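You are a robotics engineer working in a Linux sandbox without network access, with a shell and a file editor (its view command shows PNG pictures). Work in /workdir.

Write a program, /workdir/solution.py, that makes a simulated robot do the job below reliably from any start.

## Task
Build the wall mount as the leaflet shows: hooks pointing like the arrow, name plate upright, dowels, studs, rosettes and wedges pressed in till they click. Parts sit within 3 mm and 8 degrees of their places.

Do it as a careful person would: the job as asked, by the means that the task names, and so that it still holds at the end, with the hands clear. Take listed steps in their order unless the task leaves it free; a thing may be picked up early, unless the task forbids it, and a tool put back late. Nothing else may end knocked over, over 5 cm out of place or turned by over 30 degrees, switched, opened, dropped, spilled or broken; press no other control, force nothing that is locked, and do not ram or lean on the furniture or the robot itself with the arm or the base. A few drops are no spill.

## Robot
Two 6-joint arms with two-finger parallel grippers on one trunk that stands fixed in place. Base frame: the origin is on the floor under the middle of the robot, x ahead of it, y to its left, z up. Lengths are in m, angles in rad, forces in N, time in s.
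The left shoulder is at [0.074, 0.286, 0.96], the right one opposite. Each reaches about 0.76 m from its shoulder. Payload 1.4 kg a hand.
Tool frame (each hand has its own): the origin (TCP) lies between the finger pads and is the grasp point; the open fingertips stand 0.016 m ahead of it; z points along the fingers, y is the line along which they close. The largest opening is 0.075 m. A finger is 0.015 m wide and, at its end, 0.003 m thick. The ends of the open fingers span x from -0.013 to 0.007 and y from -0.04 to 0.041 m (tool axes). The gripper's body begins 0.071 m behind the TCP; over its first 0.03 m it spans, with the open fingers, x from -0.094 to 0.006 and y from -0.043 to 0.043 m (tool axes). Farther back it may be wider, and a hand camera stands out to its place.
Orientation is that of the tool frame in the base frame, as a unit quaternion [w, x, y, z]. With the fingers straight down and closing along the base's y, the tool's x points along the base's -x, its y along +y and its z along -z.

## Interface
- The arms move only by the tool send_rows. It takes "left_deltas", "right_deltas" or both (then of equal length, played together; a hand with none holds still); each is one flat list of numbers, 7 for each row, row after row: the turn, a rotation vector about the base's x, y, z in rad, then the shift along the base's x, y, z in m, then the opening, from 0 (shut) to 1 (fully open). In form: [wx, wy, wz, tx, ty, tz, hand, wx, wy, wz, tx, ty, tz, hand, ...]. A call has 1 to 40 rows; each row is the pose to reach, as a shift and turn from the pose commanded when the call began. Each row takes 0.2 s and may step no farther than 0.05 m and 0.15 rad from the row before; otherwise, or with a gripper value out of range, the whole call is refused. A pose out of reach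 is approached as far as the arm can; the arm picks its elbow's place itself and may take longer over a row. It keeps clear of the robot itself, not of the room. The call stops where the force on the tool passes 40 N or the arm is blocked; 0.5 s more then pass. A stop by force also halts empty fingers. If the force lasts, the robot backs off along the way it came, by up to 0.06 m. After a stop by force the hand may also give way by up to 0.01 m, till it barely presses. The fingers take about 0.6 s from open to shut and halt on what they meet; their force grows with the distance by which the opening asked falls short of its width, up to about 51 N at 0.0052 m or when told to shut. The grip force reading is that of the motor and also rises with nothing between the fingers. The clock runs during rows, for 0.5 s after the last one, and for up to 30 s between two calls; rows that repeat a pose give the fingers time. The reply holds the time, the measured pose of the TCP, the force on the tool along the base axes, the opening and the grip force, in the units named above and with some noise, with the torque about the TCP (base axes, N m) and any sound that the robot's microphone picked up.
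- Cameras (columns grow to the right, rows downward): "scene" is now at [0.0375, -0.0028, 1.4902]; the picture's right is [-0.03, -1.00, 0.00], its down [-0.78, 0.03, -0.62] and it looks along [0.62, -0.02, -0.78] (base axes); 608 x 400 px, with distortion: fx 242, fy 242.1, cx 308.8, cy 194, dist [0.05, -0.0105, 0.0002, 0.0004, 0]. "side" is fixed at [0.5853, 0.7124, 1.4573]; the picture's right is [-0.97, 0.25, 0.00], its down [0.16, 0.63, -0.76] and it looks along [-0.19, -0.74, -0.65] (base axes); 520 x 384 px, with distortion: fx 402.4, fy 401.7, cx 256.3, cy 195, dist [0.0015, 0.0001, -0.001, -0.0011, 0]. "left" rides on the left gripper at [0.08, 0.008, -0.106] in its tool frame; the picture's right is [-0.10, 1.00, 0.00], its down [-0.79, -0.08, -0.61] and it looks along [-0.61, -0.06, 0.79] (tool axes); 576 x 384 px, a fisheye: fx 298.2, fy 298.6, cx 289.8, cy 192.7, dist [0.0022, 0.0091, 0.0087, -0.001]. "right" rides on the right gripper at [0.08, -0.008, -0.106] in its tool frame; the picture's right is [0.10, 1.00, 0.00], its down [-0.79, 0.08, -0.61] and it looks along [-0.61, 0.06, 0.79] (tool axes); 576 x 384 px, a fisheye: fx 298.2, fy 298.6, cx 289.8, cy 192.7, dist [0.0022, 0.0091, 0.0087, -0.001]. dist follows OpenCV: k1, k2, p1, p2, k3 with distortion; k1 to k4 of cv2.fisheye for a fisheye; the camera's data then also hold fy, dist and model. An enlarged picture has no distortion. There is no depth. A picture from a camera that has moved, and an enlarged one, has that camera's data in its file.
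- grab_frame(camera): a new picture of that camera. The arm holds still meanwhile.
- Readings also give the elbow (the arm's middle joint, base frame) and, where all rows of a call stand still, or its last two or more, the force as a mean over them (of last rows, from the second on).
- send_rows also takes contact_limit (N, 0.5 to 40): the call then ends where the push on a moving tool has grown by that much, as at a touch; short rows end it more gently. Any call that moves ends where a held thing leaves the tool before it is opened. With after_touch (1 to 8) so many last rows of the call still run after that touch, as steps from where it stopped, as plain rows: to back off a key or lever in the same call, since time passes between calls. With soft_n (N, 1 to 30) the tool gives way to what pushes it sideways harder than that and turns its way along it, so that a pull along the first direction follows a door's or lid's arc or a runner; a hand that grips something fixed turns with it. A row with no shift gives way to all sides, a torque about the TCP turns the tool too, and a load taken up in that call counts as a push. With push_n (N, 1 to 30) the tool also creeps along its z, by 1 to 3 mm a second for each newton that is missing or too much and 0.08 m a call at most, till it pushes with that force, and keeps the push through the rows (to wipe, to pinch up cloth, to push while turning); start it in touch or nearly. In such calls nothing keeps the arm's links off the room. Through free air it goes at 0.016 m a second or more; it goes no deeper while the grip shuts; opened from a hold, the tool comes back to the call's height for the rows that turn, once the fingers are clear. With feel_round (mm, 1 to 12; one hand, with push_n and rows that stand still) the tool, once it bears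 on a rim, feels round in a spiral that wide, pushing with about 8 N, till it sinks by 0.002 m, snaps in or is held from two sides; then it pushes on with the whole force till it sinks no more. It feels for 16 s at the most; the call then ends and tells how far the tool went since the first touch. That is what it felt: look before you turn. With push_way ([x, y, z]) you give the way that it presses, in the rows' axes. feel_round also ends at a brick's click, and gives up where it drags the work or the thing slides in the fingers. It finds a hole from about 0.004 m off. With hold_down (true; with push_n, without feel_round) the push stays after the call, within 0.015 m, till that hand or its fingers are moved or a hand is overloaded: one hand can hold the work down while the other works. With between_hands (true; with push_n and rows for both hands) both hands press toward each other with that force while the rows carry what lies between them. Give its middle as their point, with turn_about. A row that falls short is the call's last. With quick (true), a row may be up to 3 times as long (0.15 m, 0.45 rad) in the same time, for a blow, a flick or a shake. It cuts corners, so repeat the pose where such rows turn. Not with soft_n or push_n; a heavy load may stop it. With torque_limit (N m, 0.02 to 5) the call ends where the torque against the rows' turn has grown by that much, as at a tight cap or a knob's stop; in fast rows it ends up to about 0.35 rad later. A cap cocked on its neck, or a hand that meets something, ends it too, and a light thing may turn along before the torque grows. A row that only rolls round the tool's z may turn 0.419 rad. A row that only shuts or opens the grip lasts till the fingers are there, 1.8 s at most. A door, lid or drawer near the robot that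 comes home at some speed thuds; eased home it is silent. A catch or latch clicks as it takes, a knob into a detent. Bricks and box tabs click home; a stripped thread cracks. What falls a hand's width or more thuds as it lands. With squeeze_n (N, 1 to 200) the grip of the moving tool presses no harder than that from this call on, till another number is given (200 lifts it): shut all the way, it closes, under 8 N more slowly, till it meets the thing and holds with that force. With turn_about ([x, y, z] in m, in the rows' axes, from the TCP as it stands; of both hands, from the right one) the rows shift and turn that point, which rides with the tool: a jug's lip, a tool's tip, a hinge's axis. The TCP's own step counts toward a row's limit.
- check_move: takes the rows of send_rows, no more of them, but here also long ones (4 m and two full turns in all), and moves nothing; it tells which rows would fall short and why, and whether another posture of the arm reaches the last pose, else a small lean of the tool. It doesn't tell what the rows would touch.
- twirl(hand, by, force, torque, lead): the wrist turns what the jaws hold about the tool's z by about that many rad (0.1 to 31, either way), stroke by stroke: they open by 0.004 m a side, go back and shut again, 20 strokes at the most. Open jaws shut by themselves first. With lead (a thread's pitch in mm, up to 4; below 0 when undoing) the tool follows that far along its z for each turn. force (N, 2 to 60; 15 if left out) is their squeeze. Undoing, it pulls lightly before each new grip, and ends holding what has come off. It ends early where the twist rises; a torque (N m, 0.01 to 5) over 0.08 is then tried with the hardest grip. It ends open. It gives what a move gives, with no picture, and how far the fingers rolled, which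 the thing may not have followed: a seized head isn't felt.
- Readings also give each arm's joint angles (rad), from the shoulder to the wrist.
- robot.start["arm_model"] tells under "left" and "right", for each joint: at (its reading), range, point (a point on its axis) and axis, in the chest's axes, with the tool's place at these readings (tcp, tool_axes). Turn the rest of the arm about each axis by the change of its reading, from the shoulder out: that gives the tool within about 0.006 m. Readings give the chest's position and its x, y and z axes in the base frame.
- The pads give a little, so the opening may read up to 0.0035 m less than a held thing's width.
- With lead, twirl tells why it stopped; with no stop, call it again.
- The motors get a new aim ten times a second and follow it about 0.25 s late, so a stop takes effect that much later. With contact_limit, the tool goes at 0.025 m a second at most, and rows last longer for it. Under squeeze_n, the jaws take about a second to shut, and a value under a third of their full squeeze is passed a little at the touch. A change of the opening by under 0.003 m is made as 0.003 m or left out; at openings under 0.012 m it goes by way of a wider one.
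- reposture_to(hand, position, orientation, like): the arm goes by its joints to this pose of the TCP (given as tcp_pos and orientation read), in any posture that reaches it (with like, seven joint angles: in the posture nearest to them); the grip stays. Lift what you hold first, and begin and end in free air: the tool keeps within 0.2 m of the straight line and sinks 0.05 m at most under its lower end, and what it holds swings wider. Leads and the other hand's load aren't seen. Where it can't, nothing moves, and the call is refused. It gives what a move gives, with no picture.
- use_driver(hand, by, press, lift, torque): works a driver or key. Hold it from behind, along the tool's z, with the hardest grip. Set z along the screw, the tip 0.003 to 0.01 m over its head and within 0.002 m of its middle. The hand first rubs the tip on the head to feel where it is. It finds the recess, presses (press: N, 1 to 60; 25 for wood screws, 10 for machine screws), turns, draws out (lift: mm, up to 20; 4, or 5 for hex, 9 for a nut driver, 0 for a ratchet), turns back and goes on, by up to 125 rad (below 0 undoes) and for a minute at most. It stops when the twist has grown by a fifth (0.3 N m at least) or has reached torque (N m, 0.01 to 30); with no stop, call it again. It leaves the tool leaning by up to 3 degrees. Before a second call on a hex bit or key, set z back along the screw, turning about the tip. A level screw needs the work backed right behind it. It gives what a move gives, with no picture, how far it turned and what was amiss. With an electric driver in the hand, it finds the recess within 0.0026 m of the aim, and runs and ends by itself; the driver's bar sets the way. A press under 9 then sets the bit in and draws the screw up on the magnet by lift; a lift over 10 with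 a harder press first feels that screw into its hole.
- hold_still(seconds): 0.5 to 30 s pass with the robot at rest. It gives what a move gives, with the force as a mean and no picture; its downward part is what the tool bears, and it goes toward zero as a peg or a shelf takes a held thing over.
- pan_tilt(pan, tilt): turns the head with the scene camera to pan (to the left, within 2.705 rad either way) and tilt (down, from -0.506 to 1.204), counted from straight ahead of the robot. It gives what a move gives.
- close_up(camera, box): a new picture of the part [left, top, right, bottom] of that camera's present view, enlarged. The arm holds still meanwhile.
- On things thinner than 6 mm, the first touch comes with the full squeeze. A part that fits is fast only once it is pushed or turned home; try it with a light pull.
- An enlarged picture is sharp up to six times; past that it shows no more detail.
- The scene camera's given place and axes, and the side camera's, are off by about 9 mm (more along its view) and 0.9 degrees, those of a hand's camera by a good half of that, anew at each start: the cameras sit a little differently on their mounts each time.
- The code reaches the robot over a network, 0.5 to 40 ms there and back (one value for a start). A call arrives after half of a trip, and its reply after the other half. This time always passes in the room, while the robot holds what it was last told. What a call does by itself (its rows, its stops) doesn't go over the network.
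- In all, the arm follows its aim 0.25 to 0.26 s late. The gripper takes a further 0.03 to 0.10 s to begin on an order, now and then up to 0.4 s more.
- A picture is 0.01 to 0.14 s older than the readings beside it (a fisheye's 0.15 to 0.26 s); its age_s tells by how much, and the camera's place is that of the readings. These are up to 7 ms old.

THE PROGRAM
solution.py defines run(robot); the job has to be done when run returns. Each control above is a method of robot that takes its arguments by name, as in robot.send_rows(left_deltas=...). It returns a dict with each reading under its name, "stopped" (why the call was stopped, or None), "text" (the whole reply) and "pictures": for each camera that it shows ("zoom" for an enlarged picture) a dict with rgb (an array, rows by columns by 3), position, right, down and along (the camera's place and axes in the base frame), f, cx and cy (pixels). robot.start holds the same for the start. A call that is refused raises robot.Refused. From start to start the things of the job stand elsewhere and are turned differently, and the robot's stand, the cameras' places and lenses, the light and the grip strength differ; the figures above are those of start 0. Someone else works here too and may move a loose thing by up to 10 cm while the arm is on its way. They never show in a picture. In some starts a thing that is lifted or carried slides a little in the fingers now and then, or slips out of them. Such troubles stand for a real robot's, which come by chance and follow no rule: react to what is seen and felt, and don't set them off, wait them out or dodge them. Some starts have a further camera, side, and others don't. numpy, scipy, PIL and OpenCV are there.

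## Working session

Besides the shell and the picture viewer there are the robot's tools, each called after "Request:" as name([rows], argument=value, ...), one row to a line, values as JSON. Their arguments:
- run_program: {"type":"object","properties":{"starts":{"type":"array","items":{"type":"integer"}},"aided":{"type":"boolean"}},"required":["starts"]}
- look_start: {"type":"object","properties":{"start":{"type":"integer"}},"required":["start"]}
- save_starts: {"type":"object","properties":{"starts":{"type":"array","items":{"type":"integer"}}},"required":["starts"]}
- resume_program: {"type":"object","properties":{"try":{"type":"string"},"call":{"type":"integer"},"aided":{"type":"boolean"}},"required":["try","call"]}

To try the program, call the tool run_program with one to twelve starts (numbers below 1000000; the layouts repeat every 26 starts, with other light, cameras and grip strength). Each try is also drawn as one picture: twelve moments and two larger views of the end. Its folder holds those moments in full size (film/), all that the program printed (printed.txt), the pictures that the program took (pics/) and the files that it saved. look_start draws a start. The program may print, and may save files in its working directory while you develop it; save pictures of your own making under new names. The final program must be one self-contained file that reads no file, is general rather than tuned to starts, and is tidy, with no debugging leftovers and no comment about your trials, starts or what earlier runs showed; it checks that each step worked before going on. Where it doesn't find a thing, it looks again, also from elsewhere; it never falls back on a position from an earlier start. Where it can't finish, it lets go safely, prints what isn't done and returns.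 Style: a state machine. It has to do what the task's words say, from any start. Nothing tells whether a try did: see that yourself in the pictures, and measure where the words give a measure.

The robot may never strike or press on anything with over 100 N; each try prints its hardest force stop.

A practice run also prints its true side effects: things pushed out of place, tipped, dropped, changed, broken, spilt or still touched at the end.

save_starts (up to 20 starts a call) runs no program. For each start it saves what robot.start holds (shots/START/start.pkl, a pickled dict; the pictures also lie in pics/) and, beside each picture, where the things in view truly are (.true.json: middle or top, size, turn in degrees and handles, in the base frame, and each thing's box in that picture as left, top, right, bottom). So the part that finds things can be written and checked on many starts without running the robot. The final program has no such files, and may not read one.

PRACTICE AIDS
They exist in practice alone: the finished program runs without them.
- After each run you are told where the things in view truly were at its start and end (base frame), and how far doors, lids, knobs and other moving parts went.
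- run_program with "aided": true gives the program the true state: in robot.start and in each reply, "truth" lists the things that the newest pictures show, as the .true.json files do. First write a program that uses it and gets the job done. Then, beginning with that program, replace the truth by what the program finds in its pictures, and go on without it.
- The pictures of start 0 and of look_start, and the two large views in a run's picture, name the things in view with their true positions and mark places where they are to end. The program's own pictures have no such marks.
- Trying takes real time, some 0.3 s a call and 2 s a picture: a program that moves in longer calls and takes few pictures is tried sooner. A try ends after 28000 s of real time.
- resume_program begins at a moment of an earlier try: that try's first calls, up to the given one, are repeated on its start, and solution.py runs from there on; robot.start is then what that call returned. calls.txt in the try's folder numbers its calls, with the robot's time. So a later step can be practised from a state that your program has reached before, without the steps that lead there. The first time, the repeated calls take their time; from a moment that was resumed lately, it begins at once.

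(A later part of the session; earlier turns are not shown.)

```bash
cd /workdir && cat src/43_relief.py src/45_gripper.py src/46_grips.py src/50_arms.py
```

```text
# ---------------------------------------------------------------- heights

class Relief:
    """How high things stand at each square millimetre of the work frame."""
    CORNER = np.array([-0.6, -0.8])

    def __init__(self, heights=None):
        self.heights = np.full((1000, 1600), TABLE, np.float32) if heights is None else heights

    def cells(self, points):
        return np.clip((points[..., :2] - self.CORNER) / MM + 0.5, 0, np.array(self.heights.shape) - 1).astype(np.int32)

    def at(self, points):
        row, column = ((points[..., k] * 1000 + (0.5 - float(self.CORNER[k]) * 1000)).astype(np.int32) for k in (0, 1))
        return self.heights.take(row * self.heights.shape[1] + column, mode="clip")

    def fill(self, corners, height, heights=None):
        hull = cv2.convexHull(np.ascontiguousarray(self.cells(corners)[:, ::-1]))
        cv2.fillConvexPoly(self.heights if heights is None else heights, hull, float(height))

    def plus(self, things):
        """A copy to which these (shape, pose) pairs are added."""
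        heights = self.heights.copy()
        for shape, T in things:
            cells = self.cells(apply(T, shape.corners))
            whole = tuple(slice(low, high + 1) for low, high in zip(cells.min(0), cells.max(0)))
            before = heights[whole].copy()
            for solid in shape.solids:
                cells = self.cells(apply(T, solid.corners))
                window = tuple(slice(low, high + 1) for low, high in zip(cells.min(0), cells.max(0)))
                spots = np.moveaxis(np.mgrid[window], 0, -1) * MM + self.CORNER - T[:2, 3]
                normals = solid.planes[:, :3] @ T[:3, :3].T
                slope = np.where(np.abs(normals[:, 2]) < 1e-6, 1e-6, normals[:, 2])
                cuts = T[2, 3] - (spots @ normals[:, :2].T + solid.planes[:, 3]) / slope
                top, bottom = cuts[..., slope > 0].min(-1), cuts[..., slope < 0].max(-1)
                heights[window] = np.maximum(heights[window], np.where(top >= bottom, top, TABLE))
            for mouth in shape.mouths if abs(T[2, 2]) > 0.95 else ():
                self.fill(apply(T, mouth), T[2, 3], heights)
            heights[whole] = np.maximum(heights[whole], before)
        return Relief(heights)

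    def grown(self, millimetres):
        """A copy in which things are wider all round; narrower for a negative number."""
        disc = cv2.getStructuringElement(cv2.MORPH_ELLIPSE, (2 * abs(millimetres) + 1,) * 2)
        return Relief((cv2.dilate if millimetres > 0 else cv2.erode)(self.heights, disc))

    def clearance(self, points):
        """The least height of a cloud of points, or of each in a stack, over what stands below."""
        return (points[..., 2] - self.at(points)).min(-1)


BARE_TRAY = Relief().plus([(TRAY, np.eye(4))])
# ---------------------------------------------------------------- the gripper, in the tool frame

# Cuts through a finger: z, its far edge's x, and its thickness. The edge on the camera's side is straight.
FINGER = np.array([(16, -5, 3), (-12.6, -31, 7.3), (-38, -56, 18), (-48, -73, 22), (-54, -95, 25),
                   (-72, -95, 28)]) * MM
FINGER_EDGE = 7 * MM
TIP = 16 * MM


@functools.lru_cache(maxsize=None)
def gripper_shape(gap_mm):
    """The fingers and the body, as far as the hand's own camera sees them."""
    shape = Shape(1)
    for side in (-1, 1):
        for cuts in zip(FINGER, FINGER[1:]):
            shape.solids.append(Solid([(x, side * (gap_mm * MM / 2 + y), z) for z, far, thick in cuts
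                                       for x in (far, FINGER_EDGE) for y in (0, thick)]))
    shape.solids.append(Solid(box_corners((-0.094, 0.008), (-0.046, 0.046), (-0.101, -0.06))))
    return shape


def finger_outline(view, gap):
    """The fingers' contours against the room, for a view whose pose is given in the tool frame."""
    strokes = [((7, 3.2, 11), (7, 7.3, -12.6), 16, EY), ((7, 7.3, -12.6), (7, 18.8, -40), 20, EY),
               ((6, 0.8, 16), (6, 2.2, 16), 8, EZ)]
    if gap > 0.05:
        strokes.append(((-14.8, 0, 5), (-37.9, 0, -30), 12, -EY))
    points, outs = [], []
    for mirror, (a, b, count, away) in itertools.product(((1, 1, 1), (1, -1, 1)), strokes):
        a, b = ((np.array(end) * MM + EY * gap / 2) * mirror for end in (a, b))
        points.append(a + (np.arange(count)[:, None] + 0.5) / count * (b - a))
        out = unit(np.cross(b - a, points[-1] - view.eye))
        outs.append(out * np.sign(out @ (away * mirror))[:, None])
    points, outs = np.vstack(points), np.vstack(outs)
    keep = view.holds(view.project(points))
    return Outline(points[keep], outs[keep], np.ones(keep.sum(), bool), -np.ones(keep.sum()))


def find_mount(views, gaps):
    """The camera's true pose in the tool frame, from the empty fingers in its pictures; and the fit's support."""
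    told = views[0].pose
    line, light = finger_outline(views[0], gaps[0]), np.log(views[0].blurred(1.5).sum(2) + 0.01)

    def contrast(step):
        outside, inside = (sample(light, views[0].project(line.points + line.out * by, nudged(told, step)))
                           for by in (2 * MM, -2 * MM))
        return np.tanh(outside - inside).mean()

    prior = np.repeat([6 * MM, 0.3 * DEG], 3)
    x, _ = search(contrast, prior)
    for reach in (6, 3, 2):
        for view in views:
            view.pose = nudged(told, x)
        matches = [EdgeMatch(v, finger_outline(v, gap), reach * v.focal[0] / 400) for v, gap in zip(views, gaps)]
        x, _, weights = fit_edges(matches, lambda m, step: m.view.project(m.line.points, nudged(told, step)),
                                  prior, np.geomspace(1.0, 0.4, 6), x)
    return nudged(told, x), weights.mean()


@functools.lru_cache(maxsize=None)
def finger_points(gap_mm, shut_mm):
    """Points on the fingers' lower parts at this gap, and on their tips when shut to the other one."""
    points = []
    for k, z in enumerate(np.r_[16:-12:-2.5, -12:-39:-3.25] * MM):
        far, thick = (np.interp(-z, -FINGER[:, 0], FINGER[:, column]) for column in (1, 2))
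        across = np.linspace(far, FINGER_EDGE, 2 if k % 2 else int((FINGER_EDGE - far) / (6 * MM if k else 3 * MM)) + 2)
        inside = [0] + [(shut_mm - gap_mm) * MM / 2] * (k < 5) + [thick / 2] * (k > 8)
        points += [box_corners(across, [thick], [z]), box_corners(across if k == 0 else across[[0, -1]], inside, [z])]
    points = np.vstack(points) + EY * gap_mm * MM / 2
    return np.vstack([points, points * (1, -1, 1)]).astype(np.float32)


@functools.lru_cache(maxsize=None)
def body_points(gap_mm):
    """Points on the rest of the hand: the fingers' roots, the housing, the camera on its stalk, and the wrist."""
    half = gap_mm * MM / 2
    roots = [(x, side * (half + thick), z) for z, far, thick in FINGER[2:] for x in (far, FINGER_EDGE) for side in (-1, 1)]
    camera = [(x, y, z) for x, z in ((0.067, -0.112), (0.088, -0.096), (0.104, -0.117), (0.083, -0.133))
              for y in (-0.023, 0.023)]
    pieces = ((np.vstack([roots, box_corners((-0.096, 0.009), (-0.047, 0.047), (-0.1, -0.06))]), 13),
              (box_corners((0.0, 0.08), (-0.012, 0.012), (-0.116, -0.096)), 14), (camera, 12),
              (drum(-0.044, 0, 0.034, (-0.2, -0.1)), 22))
    return np.vstack([Solid(corners).skin(spacing * MM) for corners, spacing in pieces]).astype(np.float32)


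def wrist_points(tools):
    """Points under the wrist's motor, which stands out forward however the hand is rolled."""
    along = tools[..., :3, 2]
    middle = tools[..., :3, :] @ np.array([-0.044, 0, -0.166, 1]) + 0.06 * unit(EX - along[..., :1] * along)
    return middle[..., None, :] + np.vstack([drum(0, 0, 0.05, [-0.015]), drum(0, 0, 0.025, [-0.042])[::2]])


GRIPPER_CORNERS = Solid(np.vstack([finger_points(20, 20), body_points(20)])).corners
# ---------------------------------------------------------------- grips and places

PAD = np.array([(7, 16), (-5, 16), (-28, -9), (7, -9)], np.float32)
PAD_SPOTS = np.array([(3.5, 12.5), (-2.5, 12.5), (1, 11), (0.5, 7), (-2, 2)]) * MM


class Grips:
    """The ways to hold a kind of part: tool poses in the part's frame, their widths and their weakness, and
    how far back along the fingers the hand is clear of the part.

    Each pinch is the axis along which the fingers close, the width there, the corners of the faces that the pads
    may bear on, and the points on which to put the pads. Lengths are in millimetres.
    """

    def __init__(self, kind, pinches):
        found = []
        for axis, width, (low, high), anchors in pinches:
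            face = box_corners(*[np.arange(a, b + 0.1, 0.7) for a, b in zip(low, high)]) * MM
            face = face[::len(face) // 1500 + 1]
            for anchor, angle, (x, z) in itertools.product(anchors, np.arange(-180, 180, 5) * DEG, PAD_SPOTS):
                along = rotation(axis * angle) @ -EZ
                T = pose(np.array(anchor) * MM, np.column_stack([np.cross(axis, along), axis, along])) @ pose((-x, 0, -z))
                hold = self.hold(apply(inverse(T), face)[:, ::2] / MM)
                skin = apply(inverse(T), kind.shape.skin)
                if hold > 2.5 and self.fits(skin, width * MM):
                    nearest = skin[np.abs(skin[:, 0]) < 0.012, 2].min()
                    found.append((T, width * MM, max(1 - hold / 13, 0) ** 2 * 1.5, TIP - nearest + 0.01))
        self.poses, self.widths, self.weakness, self.retreats = map(np.array, zip(*found))

    @staticmethod
    def hold(face):
        """How far the face stretches over the pad, leaving out the pad's border."""
        normals = unit(np.roll(PAD, -1, 0) - PAD) @ [(0, 1), (-1, 0)]
        covered = face[(face @ normals.T - (PAD * normals).sum(1) > 1.5).all(1)]
        return np.linalg.norm(np.ptp(covered, axis=0)) if len(covered) else 0.0

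    @staticmethod
    def fits(skin, width):
        """Whether the gripper can come in along its fingers without touching the part."""
        x, y, z = skin.T
        far, thick = (np.interp(-z, -FINGER[:, 0], FINGER[:, column]) for column in (1, 2))
        beside = (np.abs(y) > width / 2 + 0.3 * MM) & (np.abs(y) < width / 2 + thick + 0.01)
        beside &= (z < TIP + 2 * MM) & (x < FINGER_EDGE + 2 * MM) & (x > far - 3 * MM)
        return not (beside | ((z < -0.05) & (x < 0.02)) | ((z < -0.09) & (x < 0.11))).any()


def along_z(*heights):
    return [(0, 0, z) for z in heights]


PINCHES = {
    DOWEL: [(EY, 12, ((0, 0, 1.5), (0, 0, 32.5)), along_z(17, 23, 29))],
    BATTEN: [(EY, 40, ((-45, 0, 0), (45, 0, 14)), [(x, 0, z) for x in (-15, 0, 15) for z in (7, 10)]),
             (EX, 49.2, ((0, -10, 0), (0, 10, 14)), [(0, y, z) for y in (-2.5, 0, 2.5) for z in (9, 12)])],
    PLATE: [(way * EX, 32, ((0, -30, 0), (0, 30, 9)), [(0, y, z) for y in (-8, 8) for z in (5, 7.5)])
            for way in (1, -1)],
    STUD: [(EY, 14, ((0, 0, 19), (0, 0, 27)), along_z(21, 23, 25))],
    ROSETTE: [(EY, 28, ((0, 0, 11), (0, 0, 20)), along_z(13.5, 15.5, 17.5))],
    HOOK: [pinch for way in (1, -1) for pinch in (
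        (way * EY, 19, ((-12, 0, 0), (12, 0, 68)), along_z(35, 48, 59)),
        (way * EX, 24, ((0, -9.5, 0), (0, 9.5, 49)), along_z(24, 33)),
        (way * EX, 40, ((8, -9.5, 58), (8, 9.5, 62)), [(8, 0, 58)]))],
    WEDGE: [(EY, 18, ((-3.5, 0, 9.5), (3.5, 0, 36)), [(0, 0, 22), (0, 0, 31), (-1.5, 0, 33), (-3, 0, 33)]),
            (EX, 7, ((0, -9, 9.5), (0, 9, 36)), along_z(22, 30))]}


@functools.lru_cache(maxsize=None)
def grips_of(kind):
    return Grips(kind, PINCHES[kind])


def is_round(kind):
    return kind.rests[0].period == 0


def alike(kind, T):
    """The poses in which the part would fill the same space as at T, as far as they matter for a grip."""
    spins = [0] if kind in (PLATE, HOOK) else [0, np.pi]
    if is_round(kind) and abs(T[2, 2]) > 0.97:
        spins = np.arange(24) * np.pi / 12
    elif is_round(kind):
        T = T @ flat_pose(0, 0, 0, np.arctan2(T[2, 1], T[2, 0]))
    poses = [T @ flat_pose(0, 0, 0, spin) for spin in spins]
    if kind in (DOWEL, BATTEN):
        poses += [U @ pose(2 * kind.shape.middle, rotation(EY * np.pi)) for U in poses]
    return np.array(poses)


class Place:
    """Where a part belongs: its pose there, how far it slides in from above, and whether it clicks.

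    A part that goes through another one names that one's kind as its guide.
    """

    def __init__(self, kind, x, y, z, travel, clicks=False, guide=None):
        self.kind, self.pose, self.travel, self.clicks, self.guide = kind, flat_pose(x, y, z), travel, clicks, guide

    def mouth(self, height):
        """The pose at that height over the one in which the part begins to enter; in a slot, that is farther back."""
        behind = 1.5 * MM + (self.kind is WEDGE) * max(height - 3 * MM, 0) / 2 if self.guide is BATTEN else 0
        return shifted(self.pose, (-behind, 0, self.travel + height))

    @property
    def last_rim(self):
        """The part's height below which it has passed the mouths of all its holes."""
        return BOARD if self.kind is STUD else self.pose[2, 3] + self.travel

    def nearest(self, T):
        """Of the poses that fill the same space as T, the one that is turned most like this place."""
        poses = alike(self.kind, T)
        best = poses[apart(poses, self.pose)[1].argmin()]
        return best @ flat_pose(0, 0, 0, -yaw_of(best)) if is_round(self.kind) else best

    def takes(self, T):
        """Whether a part at T is in this place, though maybe not yet all the way down."""
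        step = difference(self.nearest(T), self.pose)
        spots = np.c_[STUD_HOLES, (0, 0)] if self.kind is PLATE else np.zeros((1, 3))
        aside = np.linalg.norm((apply(self.nearest(T), spots) - apply(self.pose, spots))[:, :2], axis=1).max()
        return (aside < (1.5 if self.kind is PLATE else 3) * MM and -3 * MM < step[2] < max(self.travel - 2 * MM, 2 * MM)
                and np.linalg.norm(step[3:]) < (7 if step[2] < 2 * MM else 14) * DEG)


SLOTS = [(x, y) for x in (0.041, -0.041) for y in (0.075, -0.075)]
# The leaflet's steps. Within a step, far places come before near ones, whose parts would be in the hand's way.
STAGES = [[Place(DOWEL, x, y, 6 * MM, 13 * MM, True) for x, y in DOWEL_HOLES[:2]],
          [Place(DOWEL, x, y, 6 * MM, 13 * MM, True) for x, y in DOWEL_HOLES[2:]],
          [Place(BATTEN, 0, y, BOARD, 21 * MM) for y in (0.075, -0.075)],
          [Place(PLATE, 0, 0, BOARD, 0)],
          [Place(STUD, x, y, 9 * MM, 19 * MM, True, PLATE) for x, y in STUD_HOLES],
          [Place(ROSETTE, x, y, 8 * MM, 11 * MM, True) for x, y in ROSETTE_HOLES],
          [Place(HOOK, x + 3.4 * MM, y, BOARD, 14 * MM, guide=BATTEN) for x, y in SLOTS[:2]],
          [Place(HOOK, x + 3.4 * MM, y, BOARD, 14 * MM, guide=BATTEN) for x, y in SLOTS[2:]],
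          [Place(WEDGE, x - 12.5 * MM, y, BOARD, 14 * MM, True, BATTEN) for x, y in SLOTS]]
PLACES = [place for stage in STAGES for place in stage]
# ---------------------------------------------------------------- arms

LOWEST = np.array([-2.583, -1.536, 0.45, -1.536, 0.035, -2.059])
HIGHEST = np.array([3.019, 2.059, 3.054, 1.536, 3.107, 2.059])
SQUARE = np.array([0, 0, np.pi / 2, np.pi / 2, np.pi / 2, 0])
FULL_GAP = 0.075
MOTOR_GIVE = 1 / 420


def turns_about(axis, angles):
    cross = np.cross(np.eye(3), axis)
    angles = np.asarray(angles)[..., None, None]
    return np.eye(3) + np.sin(angles) * cross + (1 - np.cos(angles)) * (cross @ cross)


class Linkage:
    """The drawn geometry of one arm, in the base frame. Poses and joint angles may come in stacks."""

    def __init__(self, side):
        self.side = side
        self.axes = np.array([-EZ * side, EY, EY, EY, EX * side, EZ * side])
        self.points = np.array([(x, 0.3 * side, z) for x, z in (
            (0.06, 0.96), (0.08, 0.96), (0.08, 1.224), (0.325, 1.284), (0.325, 1.21), (0.325, 1.21))])
        self.tool = tool_pose((0.281, 0.3 * side, 1.0437))

    def chain(self, q):
        """The joints' axes and places, and the tool's pose."""
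        T = np.broadcast_to(np.eye(4), q.shape[:-1] + (4, 4))
        axes, points = [], []
        for k, (axis, point) in enumerate(zip(self.axes, self.points)):
            axes.append(T[..., :3, :3] @ axis)
            points.append(T[..., :3, :3] @ point + T[..., :3, 3])
            R = turns_about(axis, q[..., k] - SQUARE[k])
            T = T @ pose(point - R @ point, R)
        return np.stack(axes, -2), np.stack(points, -2), T @ self.tool

    def joints(self, T):
        """The joint angles for a tool pose; the elbow comes out straight where the pose is too far."""
        x, z = T[..., :3, 0], T[..., :3, 2]
        wrist = T[..., :3, 3] - 0.1663 * z - 0.044 * x - self.points[0]
        outward = unit(wrist * (1, 1, 0))
        pitch = np.arctan2((z * outward).sum(-1), -z[..., 2])
        far = (wrist * outward).sum(-1) - 0.02 - 0.074 * np.sin(pitch)
        high = wrist[..., 2] + 0.074 * np.cos(pitch)
        upper, lower = 0.264, np.hypot(0.245, 0.06)
        bend = np.arccos(np.clip((far ** 2 + high ** 2 - upper ** 2 - lower ** 2) / (2 * upper * lower), -1, 1))
        shoulder = np.pi / 2 - np.arctan2(high, far) - np.arctan2(lower * np.sin(bend), upper + lower * np.cos(bend))
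        elbow = bend + np.arctan2(0.06, 0.245)
        back = -np.cos(pitch)[..., None] * outward - np.sin(pitch)[..., None] * EZ
        swing = np.arcsin(np.clip((z * np.cross(EZ, outward)).sum(-1), -1, 1))
        roll = np.arctan2((x * np.cross(z, back)).sum(-1), (x * back).sum(-1))
        return np.stack([-self.side * np.arctan2(outward[..., 1], outward[..., 0]), shoulder, elbow,
                         np.pi - pitch - shoulder - elbow, np.pi / 2 + self.side * swing, -self.side * roll], -1)

    def loads(self, q):
        """The torques with which the arm's weight bears on its joints."""
        axes, points, tool = self.chain(q)
        weights = [(1, 1.3, points[..., 1:3, :].mean(-2)), (2, 1.0, points[..., 2:4, :].mean(-2)),
                   (3, 0.5, points[..., 3, :]), (4, 0.4, points[..., 4, :]),
                   (5, 0.7, tool[..., :3, :] @ np.array([-0.044, 0, -0.1, 1]))]
        return sum((np.cross(centre[..., None, :] - points, -9.8 * mass * EZ) * axes).sum(-1) * (np.arange(6) <= link)
                   for link, mass, centre in weights)


class Arm:
    """One arm, with what its camera has shown about the errors of its readings.

    The errors are the joints' zeros, the joints' give under load, and a shift of the arm's foot.
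    """
    USUAL = np.r_[np.zeros(6), np.array([0, 0.04, 0.15, 0.35, 0.75, 0]) * DEG, np.zeros(3)]
    SPREAD = np.r_[np.full(6, 2.0) * DEG, np.array([0.001, 0.03, 0.08, 0.15, 0.25, 0.001]) * DEG, np.full(3, 0.012)]

    def __init__(self, hand):
        self.hand = hand
        self.side = 1 if hand == "left" else -1
        self.linkage = Linkage(self.side)
        self.errors = self.USUAL.copy()
        self.base = np.eye(4)
        self.mount, self.mount_known = np.eye(4), False
        self.sightings = []
        self.offset = self.lag = np.zeros(6)
        self.opening = 1.0
        self.commanded = self.read = self.q = self.gap = None

    def take_readings(self, reply):
        w, *vector = reply[self.hand + "_orientation"]
        self.read = pose(reply[self.hand + "_tcp_pos"], Rotation.from_quat([*vector, w]).as_matrix())
        self.q = self.linkage.joints(self.read)
        self.gap = reply[self.hand + "_finger_gap"]

    def pose_at(self, q, errors=None):
        """Where the tool is in the work frame when the joints read q."""
        errors = self.errors if errors is None else errors
        true = q + errors[:6] + errors[6:12] * self.linkage.loads(q)
        return shifted(self.base, errors[12:]) @ self.linkage.chain(true)[2]

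    @property
    def tool(self):
        """Where the tool is now, with the offset that the last look has shown."""
        return nudged(self.pose_at(self.q), self.offset)

    @property
    def aim(self):
        """Where the tool would be if the joints had reached their command."""
        return nudged(self.pose_at(self.linkage.joints(self.commanded)), self.offset)

    @property
    def calibrated(self):
        return len(self.sightings) >= 5

    @property
    def shoulder(self):
        return apply(self.base, self.linkage.points[0])

    @property
    def parked(self):
        """The readings at which the arm leaves the table to the other arm and to the head camera."""
        return self.linkage.joints(tool_pose((0.2, 0.47 * self.side, 1.03), 0.4 * self.side))

    def straight(self, A, B, stride):
        """The readings along a straight line of the tool."""
        far, turn = apart(A, B)
        shares = np.linspace(0, 1, int(max(far / stride, turn / 0.1)) + 2)[1:]
        return list(self.joints_for(np.array([nudged(between(A, B, share), -self.offset) for share in shares])))

    def raised(self, T, height):
        """T raised to a height, and moved to or from the shoulder as far as it takes to stay in reach."""
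        return T if T[2, 3] >= height else self.within_reach(shifted(T, EZ * (height - T[2, 3])))

    def within_reach(self, T):
        inward = unit((self.shoulder - T[:3, 3]) * (1, 1, 0))
        poses = shifted(T, np.outer(np.outer(np.arange(60) * 5 * MM, (1, -1)), inward))
        return poses[(self.margin(poses) > 0.05).argmax()]

    def unloaded(self, T):
        """The readings at which the tool would be at T if the joints didn't give."""
        return self.linkage.joints(inverse(shifted(self.base, self.errors[12:])) @ T) - self.errors[:6]

    def joints_for(self, T):
        """The readings at which the tool is at T."""
        q = self.unloaded(T)
        return q - self.errors[6:12] * self.linkage.loads(q)

    def bearing(self, q, force):
        """The command with which the tool stays where the readings q put it, while it presses down with that force."""
        axes, points, tool = self.linkage.chain(q)
        torques = -force * np.cross(axes, apply(tool, EZ * TIP) - points)[:, 2]
        return q + torques * (MOTOR_GIVE + self.USUAL[6:12])

    def margin(self, T):
        """The angle that is left to the nearest joint limit with the tool at T; below zero out of reach."""
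        q = self.unloaded(T)
        return np.minimum(q - LOWEST, HIGHEST - q).min(-1)

    def learn(self, tool):
        """Takes in that the tool has just been seen at this pose."""
        self.sightings.append((self.q, tool))
        q, seen = map(np.array, zip(*self.sightings[:10], *self.sightings[10:][-70:]))
        noise = np.repeat([0.7 * MM, 0.15 * DEG], 3)

        def misfit(x):
            off = difference(seen, self.pose_at(q, self.USUAL + x * self.SPREAD)) / noise
            return np.r_[(off / (1 + (off / 3) ** 2) ** 0.25).ravel(), x]

        start = (self.errors - self.USUAL) / self.SPREAD
        self.errors = self.USUAL + least_squares(misfit, start, max_nfev=8).x * self.SPREAD
```

```bash
cd /workdir && cat src/58_planning.py src/60_rig.py
```

```text
# ---------------------------------------------------------------- planning

# From roomy to tight: the play of each open finger, the room at its side in mm, the room below it, and the cost.
ROOMS = ((7 * MM, 4, 2.5 * MM, 0.0), (4.5 * MM, 2, 1.5 * MM, 0.35), (2.5 * MM, 1, 0.7 * MM, 1.1),
         (2 * MM, 0, 0.0, 4.0))
# How unsure it is to put a part down in each of its rests for a new grip; None where that isn't done.
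UNSURE = {DOWEL: (0.3, 0.5), BATTEN: (0.2, None, None), PLATE: (0.2, 0.6, None), STUD: (None, 0.8, 0.8),
          ROSETTE: (0.3, 0.3, 0.6, 0.6), HOOK: (0.2, 0.3, 0.3, 0.3, None, None), WEDGE: (0.9, 0.3, None, None)}

Station = namedtuple("Station", "pose tool play place")
Transfer = namedtuple("Transfer", "arm part width retreat source target cost")


class Surroundings:
    """The things that a hand has to keep clear of, and the tool poses at which something has gone wrong."""

    def __init__(self, relief, failures=()):
        self.relief, self.failures = relief, failures
        self.grown = [relief.grown(side) for _, side, _, _ in ROOMS]

    def room(self, tools, widths, retreats):
        """For each tool pose, the first of ROOMS that it has, also on its way back; len(ROOMS) if none."""
        def clear(chosen, k, points, shares):
            for share in shares:
                poses = (tools[chosen] @ pose(np.outer(retreats[chosen], -EZ * share))).astype(np.float32)
                chosen = chosen[self.grown[k].clearance(apply(poses, points)) > ROOMS[k][2]]
            return chosen

        found = np.full(len(tools), len(ROOMS))
        for width in np.unique(widths):
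            chosen = np.flatnonzero((widths == width) & (self.grown[0].clearance(wrist_points(tools)) > 0))
            for k in reversed(range(len(ROOMS))):
                gap = round((width + 2 * ROOMS[k][0]) / MM)
                chosen = clear(chosen, k, finger_points(gap, round(width / MM)), (0, 0.5, 1))
                if k >= 2:
                    chosen = clear(chosen, 0 if k == 2 else k, body_points(gap + (6 if k == 2 else 0)), (0, 1))
                found[chosen] = k
        return found

    def free_spots(self, radius, count):
        """Level spots with that much room around them, roomiest first, as (x, y, z)."""
        heights = self.relief.heights[::2, ::2]
        level = (cv2.dilate(heights, None) - cv2.erode(heights, None) < MM) & (heights < BOARD + MM)
        x, y = np.moveaxis(np.moveaxis(np.indices(heights.shape), 0, -1) * 2 * MM + Relief.CORNER, -1, 0)
        level &= (x > MAT[0]) & (x < MAT[1]) & (np.abs(y) < MAT[2] + 0.1)
        room = cv2.distanceTransform(level.astype(np.uint8), cv2.DIST_L2, 3) * 2 * MM
        merit = np.where(room > radius, np.minimum(room, radius + 0.02) - 0.04 * np.hypot(x + 0.1, y) + 1, 0)
        spots = []
        while len(spots) < count and merit.max() > 0:
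            best = np.unravel_index(merit.argmax(), merit.shape)
            spots.append((x[best], y[best], heights[best]))
            merit[np.hypot(x - x[best], y - y[best]) < 0.06] = 0
        return spots


def strain(arm, tools):
    """The cost of each tool pose for an arm: infinite out of reach, and rising toward the joints' limits."""
    margin = arm.margin(tools)
    return np.where(margin > 0.06, 0.5 * np.maximum(1 - margin / 0.4, 0) ** 2, np.inf)


class Stop:
    """A pose of a part, with what it costs each arm to hold it there in each grip."""

    def __init__(self, kind, grips, T, arms, toll=0.0, place=None, rise=0.02):
        poses = alike(kind, T)
        self.pose, self.toll, self.place, self.grips = T, toll, place, grips
        up = poses[:, 2, :3]
        level = (np.abs(up @ grips.poses[:, :3, 1].T) < 0.52) & (up @ grips.poses[:, :3, 2].T < -0.4)
        which, self.grip = np.nonzero(level)
        self.poses = poses[which]
        self.tools = self.poses @ grips.poses[self.grip]
        floor = TABLE if place or toll == 0 else apply(T, kind.shape.corners)[:, 2].min()
        self.keep((self.tools[:, 2, :3] @ GRIPPER_CORNERS.T).min(1) + self.tools[:, 2, 3] > floor + 0.7 * MM)
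        self.costs = np.array([np.maximum(strain(arm, self.tools), strain(arm, shifted(self.tools, EZ * rise)))
                               for arm in arms]) + 0.3 * (1 - self.tools[:, 2, 2] ** 2) * (2 if place else 1)
        self.rooms = None
        self.tabulate()

    def keep(self, chosen):
        self.grip, self.poses, self.tools = self.grip[chosen], self.poses[chosen], self.tools[chosen]

    def tabulate(self):
        reached = np.isfinite(self.costs).any(0)
        self.keep(reached)
        self.costs = self.costs[:, reached]
        self.rooms = None if self.rooms is None else self.rooms[reached]
        self.table = np.full((len(self.costs), len(self.grips.poses)), np.inf, np.float32)
        for row, costs in zip(self.table, self.costs):
            np.minimum.at(row, self.grip, costs)

    def check(self, surroundings):
        """Adds what the things around cost; until then, the costs are hopeful."""
        self.rooms = surroundings.room(self.tools, self.grips.widths[self.grip], self.grips.retreats[self.grip])
        self.costs = self.costs + np.array([room[3] for room in ROOMS] + [np.inf])[self.rooms]
        for failure in surroundings.failures if len(self.tools) else ():
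            far, turn = apart(self.tools, failure)
            self.costs += 0.8 * np.exp(-(far / 0.01) ** 2 - (turn / 0.25) ** 2)
        self.tabulate()

    def station(self, arm_index, grip):
        best = np.where(self.grip == grip, self.costs[arm_index], np.inf).argmin()
        return Station(self.poses[best], self.tools[best], ROOMS[self.rooms[best]][0], self.place)


def stops_between(kind, grips, arms, surroundings):
    """The poses in which a part may be put down to be taken anew."""
    stops = [Stop(kind, grips, T, arms, 0.4) for T in kind.seats
             if surroundings.relief.clearance(apply(T, kind.shape.skin)) > -MM]
    for rest, toll in zip(kind.rests, UNSURE[kind]):
        if toll is not None:
            radius = np.linalg.norm(apply(rest.pose, kind.shape.corners)[:, :2], axis=1).max()
            for spot in surroundings.free_spots(min(radius, 0.045) + 8 * MM, 12):
                for yaw in np.arange(0, max(rest.period, 0.1) - 0.01, np.pi / 6):
                    T = flat_pose(*spot, yaw) @ rest.pose
                    if surroundings.grown[0].clearance(apply(T, kind.shape.skin)) > -MM:
                        stops.append(Stop(kind, grips, T, arms, toll))
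    return stops


def stops_at(places, grips, arms):
    """The poses in which a part may be let go at these places; short of home, it has to be pressed afterwards."""
    return [Stop(place.kind, grips, shifted(place.pose, EZ * short), arms, 0.8 * (short > 0) + short * 90, place,
                 place.travel + 5 * MM - short)
            for place in places for short in np.arange(0, place.travel - 4 * MM if place.clicks else MM, 3 * MM)]


def cheapest_route(start, stops, goals, surroundings, most):
    """The cost and the legs (arm's index, grip, stop, next stop) of the best way to a goal in so many legs at most."""
    weakness, nodes = start.grips.weakness + 1, [start, *stops, *goals]
    tolls = np.array([node.toll for node in nodes], np.float32)
    tables = np.array([node.table for node in nodes]).reshape(len(nodes), -1)
    while True:
        left = np.where(np.arange(len(nodes)) > len(stops), tolls, np.inf)
        choices = []
        for _ in range(most):
            ahead = np.flatnonzero(np.isfinite(left))
            onward = tables[ahead] + left[ahead, None]
            totals = tables + (onward.min(0, initial=np.inf) + np.tile(weakness, 2)).astype(np.float32)
            choices.append((totals.argmin(1), ahead[onward.argmin(0)] if len(ahead) else None))
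            left = np.where(np.arange(len(nodes)) > len(stops), tolls, totals.min(1) + tolls)
        if not np.isfinite(left[0]):
            return np.inf, []
        legs, visited = [], [0]
        for holds, targets in reversed(choices):
            if visited[-1] <= len(stops):
                hold = holds[visited[-1]]
                legs.append((*divmod(hold, len(weakness)), nodes[visited[-1]], nodes[targets[hold]]))
                visited.append(targets[hold])
        unchecked = [k for k in set(visited) if nodes[k].rooms is None]
        if not unchecked:
            return left[0], legs
        for k in unchecked:
            nodes[k].check(surroundings)
            tables[k] = nodes[k].table.ravel()


def plan_transfer(part, places, arms, surroundings, most):
    """The first leg of the best way to bring a part to one of the places; None if there is no way."""
    kind, grips = part.kind, grips_of(part.kind)
    start = Stop(kind, grips, part.pose, arms)
    start.check(surroundings)
    stops = stops_between(kind, grips, arms, surroundings) if most > 1 and len(start.tools) else []
    cost, legs = cheapest_route(start, stops, stops_at(places, grips, arms), surroundings, most)
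    if not legs:
        return None
    log("route", kind.name, cost, [(a, (t.pose[:3, 3] / MM).round().tolist(), round(float(t.pose[2, 2]), 1)) for a, _, _, t in legs])  # dev
    arm, grip, source, target = legs[0]
    return Transfer(arms[arm], part, grips.widths[grip], grips.retreats[grip],
                    source.station(arm, grip), target.station(arm, grip), cost)


def plan_release(transfer, held, places, surroundings):
    """Where to let go of a part that lies in the tool frame at held: at one of the places, else on a free spot."""
    kind, arms = transfer.part.kind, [transfer.arm]
    grips = SimpleNamespace(poses=inverse(held)[None], widths=np.array([transfer.width]),
                            retreats=np.array([transfer.retreat]))
    for stops in (lambda: stops_at(places, grips, arms), lambda: stops_between(kind, grips, arms, surroundings)):
        stops = [stop for stop in stops() if len(stop.tools)]
        for stop in stops:
            stop.check(surroundings)
        best = min(stops, key=lambda stop: stop.toll + stop.table.min(), default=None)
        if best and len(best.tools):
            return best.station(0, 0)
    return None


def plan_press(part, arms, surroundings):
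    """The arm, the gap and the tool's pose with which a fingertip bears on a part at its place; None if none can."""
    top = apply(part.place.pose, EZ * part.kind.shape.corners[:, 2].max())
    top[:2] = apply(part.pose, EZ * part.kind.shape.corners[:, 2].max())[:2]
    gap = 8 * MM if part.kind is WEDGE else 0.0
    tools = []
    for yaw, tilt, lean in itertools.product(np.arange(-150, 151, 15), np.arange(-30, 51, 5), np.arange(-30, 31, 5)):
        T = tool_pose((0, 0, 0), yaw * DEG, tilt * DEG) @ pose(R=rotation(EX * lean * DEG))
        if not gap or abs(yaw) == 90:
            sides = gap / 2 + np.array([0, 3 * MM]) if gap else np.array([-3, 3]) * MM
            corners = apply(T, box_corners((FINGER[0, 1], FINGER_EDGE), sides * np.sign(T[0, 1] + 1e-9), [TIP]))
            lowness = np.exp((corners[:, 2].min() - corners[:, 2]) / MM)
            tools.append(shifted(T, top - np.average(corners, 0, lowness)))
    tools = np.array(tools)
    costs = np.array([np.maximum(strain(arm, tools), strain(arm, shifted(tools, EZ * 0.02))) for arm in arms])
    costs += 2 * (1 - tools[:, 2, 2] ** 2) + 0.1 * (tools[:, 0, 0] + 1)
    for grown, (_, _, below, toll) in zip(surroundings.grown[:3], ROOMS):
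        clear = grown.clearance(apply(tools, finger_points(round(gap / MM), round(gap / MM)))) > below
        clear &= surroundings.grown[0].clearance(apply(tools, body_points(round(gap / MM)))) > below
        if np.isfinite(costs[:, clear]).any():
            arm, best = np.unravel_index(np.where(clear, costs, np.inf).argmin(), costs.shape)
            return arms[arm], gap, tools[best]
    return None
# ---------------------------------------------------------------- the robot's controls

class Trouble(Exception):
    """A step did not go as planned; the message tells what was seen or felt."""


class Rig:
    """Moves the arms and takes pictures, in the work frame."""

    def __init__(self, robot):
        self.robot = robot
        self.arms = [Arm(hand) for hand in HANDS]
        self.reply = robot.start
        self.head = None
        self.clicked = False
        for arm in self.arms:
            if "left_tcp_pos" not in robot.start: continue  # dev
            arm.take_readings(robot.start)
            arm.commanded = arm.read

    def call(self, control, **arguments):
        self.reply = getattr(self.robot, control)(**arguments)
        for arm in self.arms:
            if arm.hand + "_tcp_pos" in self.reply:
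                arm.take_readings(self.reply)
        sounds = " ".join(line for line in self.reply["text"].splitlines() if line.startswith("heard"))
        self.clicked |= "snap" in sounds or "click" in sounds
        trace(control, arguments, self)  # dev
        return self.reply

    def send(self, arm, poses, opening=None, **options):
        """Runs through commanded poses of the base frame, one a row. Returns why it stopped, or None."""
        arm.opening = arm.opening if opening is None else opening
        for first in range(0, len(poses), 40):
            batch = np.array(poses[first:first + 40])
            steps = difference(batch, arm.commanded)
            rows = np.c_[steps[:, 3:], steps[:, :3], np.full(len(steps), arm.opening)]
            stopped = self.call("send_rows", **{arm.hand + "_deltas": rows.ravel().tolist()}, **options)["stopped"]
            arm.commanded = arm.read if stopped else batch[-1]
            log("     lag", short(difference(batch[-1], arm.read)))  # dev
            if stopped:
                return stopped
        return None

    def follow(self, arm, path, stride=0.04, rest=0, wait=0, **options):
        """Runs through a list of joint readings, in rows of about that length, with still rows before and after."""
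        poses, last = [arm.commanded] * wait, arm.linkage.joints(arm.commanded)
        for q in path:
            fine = arm.linkage.chain(np.linspace(last, q, 9))[2]
            far, turn = apart(fine[1:], fine[:-1])
            count = int(np.ceil(8 * max(far.max() / stride, turn.max() / min(stride * 5, 0.14), 1e-3)))
            poses += list(arm.linkage.chain(np.linspace(last, q, count + 1)[1:])[2])
            last = q
        return self.send(arm, poses + poses[-1:] * rest, **options)

    def glide(self, arm, *poses, stride=0.01, rest=2, **options):
        """Moves the tool through these poses in straight lines. Returns why it stopped, or None."""
        path = [q for A, B in zip((arm.aim, *poses), poses) for q in arm.straight(A, B, stride)]
        return self.follow(arm, path, rest=rest, **options)

    def creep(self, arm, goal, back=None, **options):
        """Eases the tool in to a goal, after backing off from it by that shift. The joints then lag much alike each time."""
        goal = nudged(goal, arm.lag)
        starts = [arm.aim] if back is None else [shifted(goal, back)] * 2
        far = apart(starts[0], goal)[0]
        steps = [between(goal, starts[0], left / far) for left in np.array([8, 5.5, 3.5, 2, 1, 0.4]) * MM if left < far]
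        return self.glide(arm, *starts[1:], *starts[1:], *steps, goal, **options)

    def bear(self, arm, goal, force):
        """Takes the tool to a goal, presses straight down there with that force, and eases off again."""
        path = arm.straight(arm.aim, nudged(goal, arm.lag), 2 * MM)
        shares = (0.2, 0.4, 0.6, 0.75, 0.9, 1, 1, 1, 0.6, 0.2) if force > 8 else (0.5, 1, 1)
        path += [arm.bearing(path[-1], force * share) for share in shares] + path[-1:]
        self.follow(arm, path, rest=2, contact_limit=min(force + 14, 36))

    def travel(self, arm, goal, relief, load=None, room=0.015, leaving=()):
        """Moves the tool through the leaving poses, then over the relief to the goal; load lists what it holds."""
        gap = round(arm.gap / MM)
        cloud = np.vstack([finger_points(gap, gap)[::3], body_points(gap), *([] if load is None else [load])])
        relief, arm.commanded = relief.grown(8), arm.read
        poses = [arm.aim, *leaving]
        for height in np.arange(0.03, 0.32, 0.01):
            ends = arm.raised(poses[-1], height), arm.raised(goal, height)
            tools = arm.pose_at(np.linspace(*arm.joints_for(np.array(ends)), 50))
            if min(relief.clearance(points).min() for points in (apply(tools, cloud), wrist_points(tools))) > room:
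                break
        path = [q for A, B in zip(poses, poses[1:]) for q in arm.straight(A, B, 0.01)]
        path += arm.straight(poses[-1], ends[0], 0.02) + [arm.joints_for(ends[0]), arm.joints_for(ends[1])]
        arm.offset = arm.lag = np.zeros(6)
        path += [path[-1]] + arm.straight(ends[1], goal, 0.02)
        stopped = self.follow(arm, path, rest=2)
        if stopped or apart(arm.tool, goal)[0] > 0.012:
            raise Trouble(f"the {arm.hand} hand did not get through: {stopped or 'it fell short'}")

    def park(self, arm, relief_of):
        if np.abs(arm.q - arm.parked).max() > 0.05:
            self.travel(arm, arm.pose_at(arm.parked), relief_of(), room=0.03)

    def set_gap(self, arm, gap, **options):
        self.send(arm, [arm.commanded] * 2, opening=min(gap / FULL_GAP, 1.0), **options)

    def picture(self, camera, box=None):
        if box is None:
            return View(self.call("grab_frame", camera=camera)["pictures"][camera])
        return View(self.call("close_up", camera=camera, box=[int(v) for v in box])["pictures"]["zoom"])

    def close_up(self, camera, wide, points, least):
        """An enlarged picture of these points of a wide one, no smaller than so many of its pixels."""
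        pixels = wide.project(points)
        low, high = pixels.min(0), pixels.max(0)
        half = np.minimum(np.maximum((high - low) / 2, least / 2), wide.size / 2)
        middle = np.clip((low + high) / 2, half, wide.size - half)
        view = self.picture(camera, np.r_[middle - half, middle + half])
        view.pose = wide.pose
        return view

    def look_closely(self, arm, wide, part):
        """A close-up of a part from where the hand's camera took this wide picture; that one itself for a long part."""
        shape = part.kind.shape
        if shape.size > 0.1:
            return wide
        view = self.close_up(arm.hand, wide, apply(part.pose, shape.middle + (shape.corners - shape.middle) * 1.5), 64)
        view.faint = 0.07
        return view

    def find_tray(self):
        """Sets the work frame by the head camera. Returns whether the tray was found."""
        wide = self.picture("scene")
        wide.pose = inverse(flat_pose(0.52, 0, 0.751)) @ wide.told
        likeness, seen = tray_likeness(wide), wide.pose
        tries = [flat_pose(x, y, 0, yaw) @ seen for x in np.arange(-0.2, 0.2, 0.02)
                 for y in np.arange(-0.24, 0.25, 0.02) for yaw in np.arange(-3, 4) * 5 * DEG]
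        wide.pose = max(tries, key=likeness)
        likeness, seen = tray_likeness(wide), wide.pose
        step, _ = search(lambda x: likeness(nudged(seen, x, np.zeros(3))), np.repeat([0.012, 0.02], 3))
        wide.pose = nudged(seen, step, np.zeros(3))
        locate_camera([wide], TRAY, reaches=(4, 2))
        views = [self.close_up("scene", wide, box_corners(MAT[:2], y, [0]), 60) for y in ((-0.42, 0), (0, 0.42))]
        _, weights = locate_camera(views, TRAY, reaches=(8, 4, 2))
        base = views[0].pose @ inverse(views[0].told)
        wide.pose = base @ wide.told
        self.head = wide
        origin = inverse(base)[:3, 3]
        for arm in self.arms:
            arm.base = inverse(flat_pose(*origin, -yaw_of(base)))
        log("tray", origin, yaw_of(base) / DEG, weights.mean())  # dev
        return weights.mean() > 0.4

    def find_fingers(self, arm):
        """Measures how the hand's camera sits, if the fingers show well enough."""
        views, gaps = [self.picture(arm.hand)], [arm.gap]
        for gap in (0.055, 0.03):
            self.set_gap(arm, gap)
            views.append(self.picture(arm.hand, (190, 125, 390, 258)))
            gaps.append(arm.gap)
        self.set_gap(arm, FULL_GAP)
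        for view in views:
            view.pose = inverse(arm.read) @ view.told
        arm.mount, support = find_mount(views, gaps)
        log("mount", arm.hand, difference(arm.mount, inverse(arm.read) @ views[0].told) * 1000, support)  # dev
        arm.mount_known = support > 0.45

    def overview(self):
        """A view straight down on the table, joined from enlarged pictures of the head camera."""
        boxes = [box_corners((-0.24, 0.2), (y - 0.165, y + 0.165), [0]) for y in (-0.39, -0.13, 0.13, 0.39)]
        views = [self.close_up("scene", self.head, box, 60) for box in boxes]
        wide = self.picture("scene")
        self.follow_tray(views)
        for view in [wide] + views:
            view.pose = self.head.pose
        return mosaic([wide] + views, (-0.26, 0.3), (-0.62, 0.62))

    def follow_tray(self, views):
        """Lets the work frame go along with the tray, if these views of the head camera show that it has slid."""
        T, weights = fit_pose(views, TRAY, np.eye(4), likely_moves(5 * MM, 1e-6, 1e-6, 1 * DEG), (), (8 * MM, 4 * MM, 2 * MM))
        far, turn = apart(T, np.eye(4))
        log("tray at", short(difference(T, np.eye(4))), weights.mean())  # dev
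        if far + 0.3 * turn > 1.5 * MM and weights.mean() > 0.4:
            self.head.pose = inverse(T) @ self.head.pose
            for arm in self.arms:
                arm.base = inverse(T) @ arm.base
                arm.sightings = [(q, inverse(T) @ tool) for q, tool in arm.sightings]

    def look(self, arm, things=(), held=(), pressing=False):
        """A picture of the hand's camera, placed by the tray in it, or by the readings where the tray doesn't show.

        Things and held list (shape, pose) pairs that may hide the tray, the latter in the tool frame.
        """
        view = self.picture(arm.hand)
        expected = arm.tool @ arm.mount
        carried = [(gripper_shape(round(arm.gap / MM)), np.eye(4)), *held]
        known = arm.calibrated
        for rough in (False, True) if known else (True,):
            view.pose = expected
            if rough:
                likeness = tray_likeness(view, [(s, arm.tool @ T) for s, T in carried])
                spread = np.repeat([0.004, 0.015] if known else [0.012, 0.05], 3)
                view.pose = nudged(expected, search(lambda x: likeness(nudged(expected, x)), spread)[0])
            others = [*things, *((s, view.pose @ inverse(arm.mount) @ T) for s, T in carried)]
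            information, weights = locate_camera([view], TRAY, others, (8, 4, 2.5), *((0.003, 0.015) if known else ()))
            seen = view.pose @ inverse(arm.mount)
            log("look", arm.hand, rough, len(weights), weights.mean(), short(difference(seen, arm.tool)))  # dev
            if len(weights) > 60 and weights.mean() > 0.45 and (not known or apart(seen, arm.tool)[0] < 0.012):
                if not pressing:
                    if np.trace(np.linalg.inv(information + np.eye(6))[:3, :3]) < (0.7 * MM) ** 2:
                        arm.learn(seen)
                    arm.offset = difference(seen, arm.pose_at(arm.q))
                return view
            if len(weights) <= 60:
                break
        view.pose = expected
        return view
```

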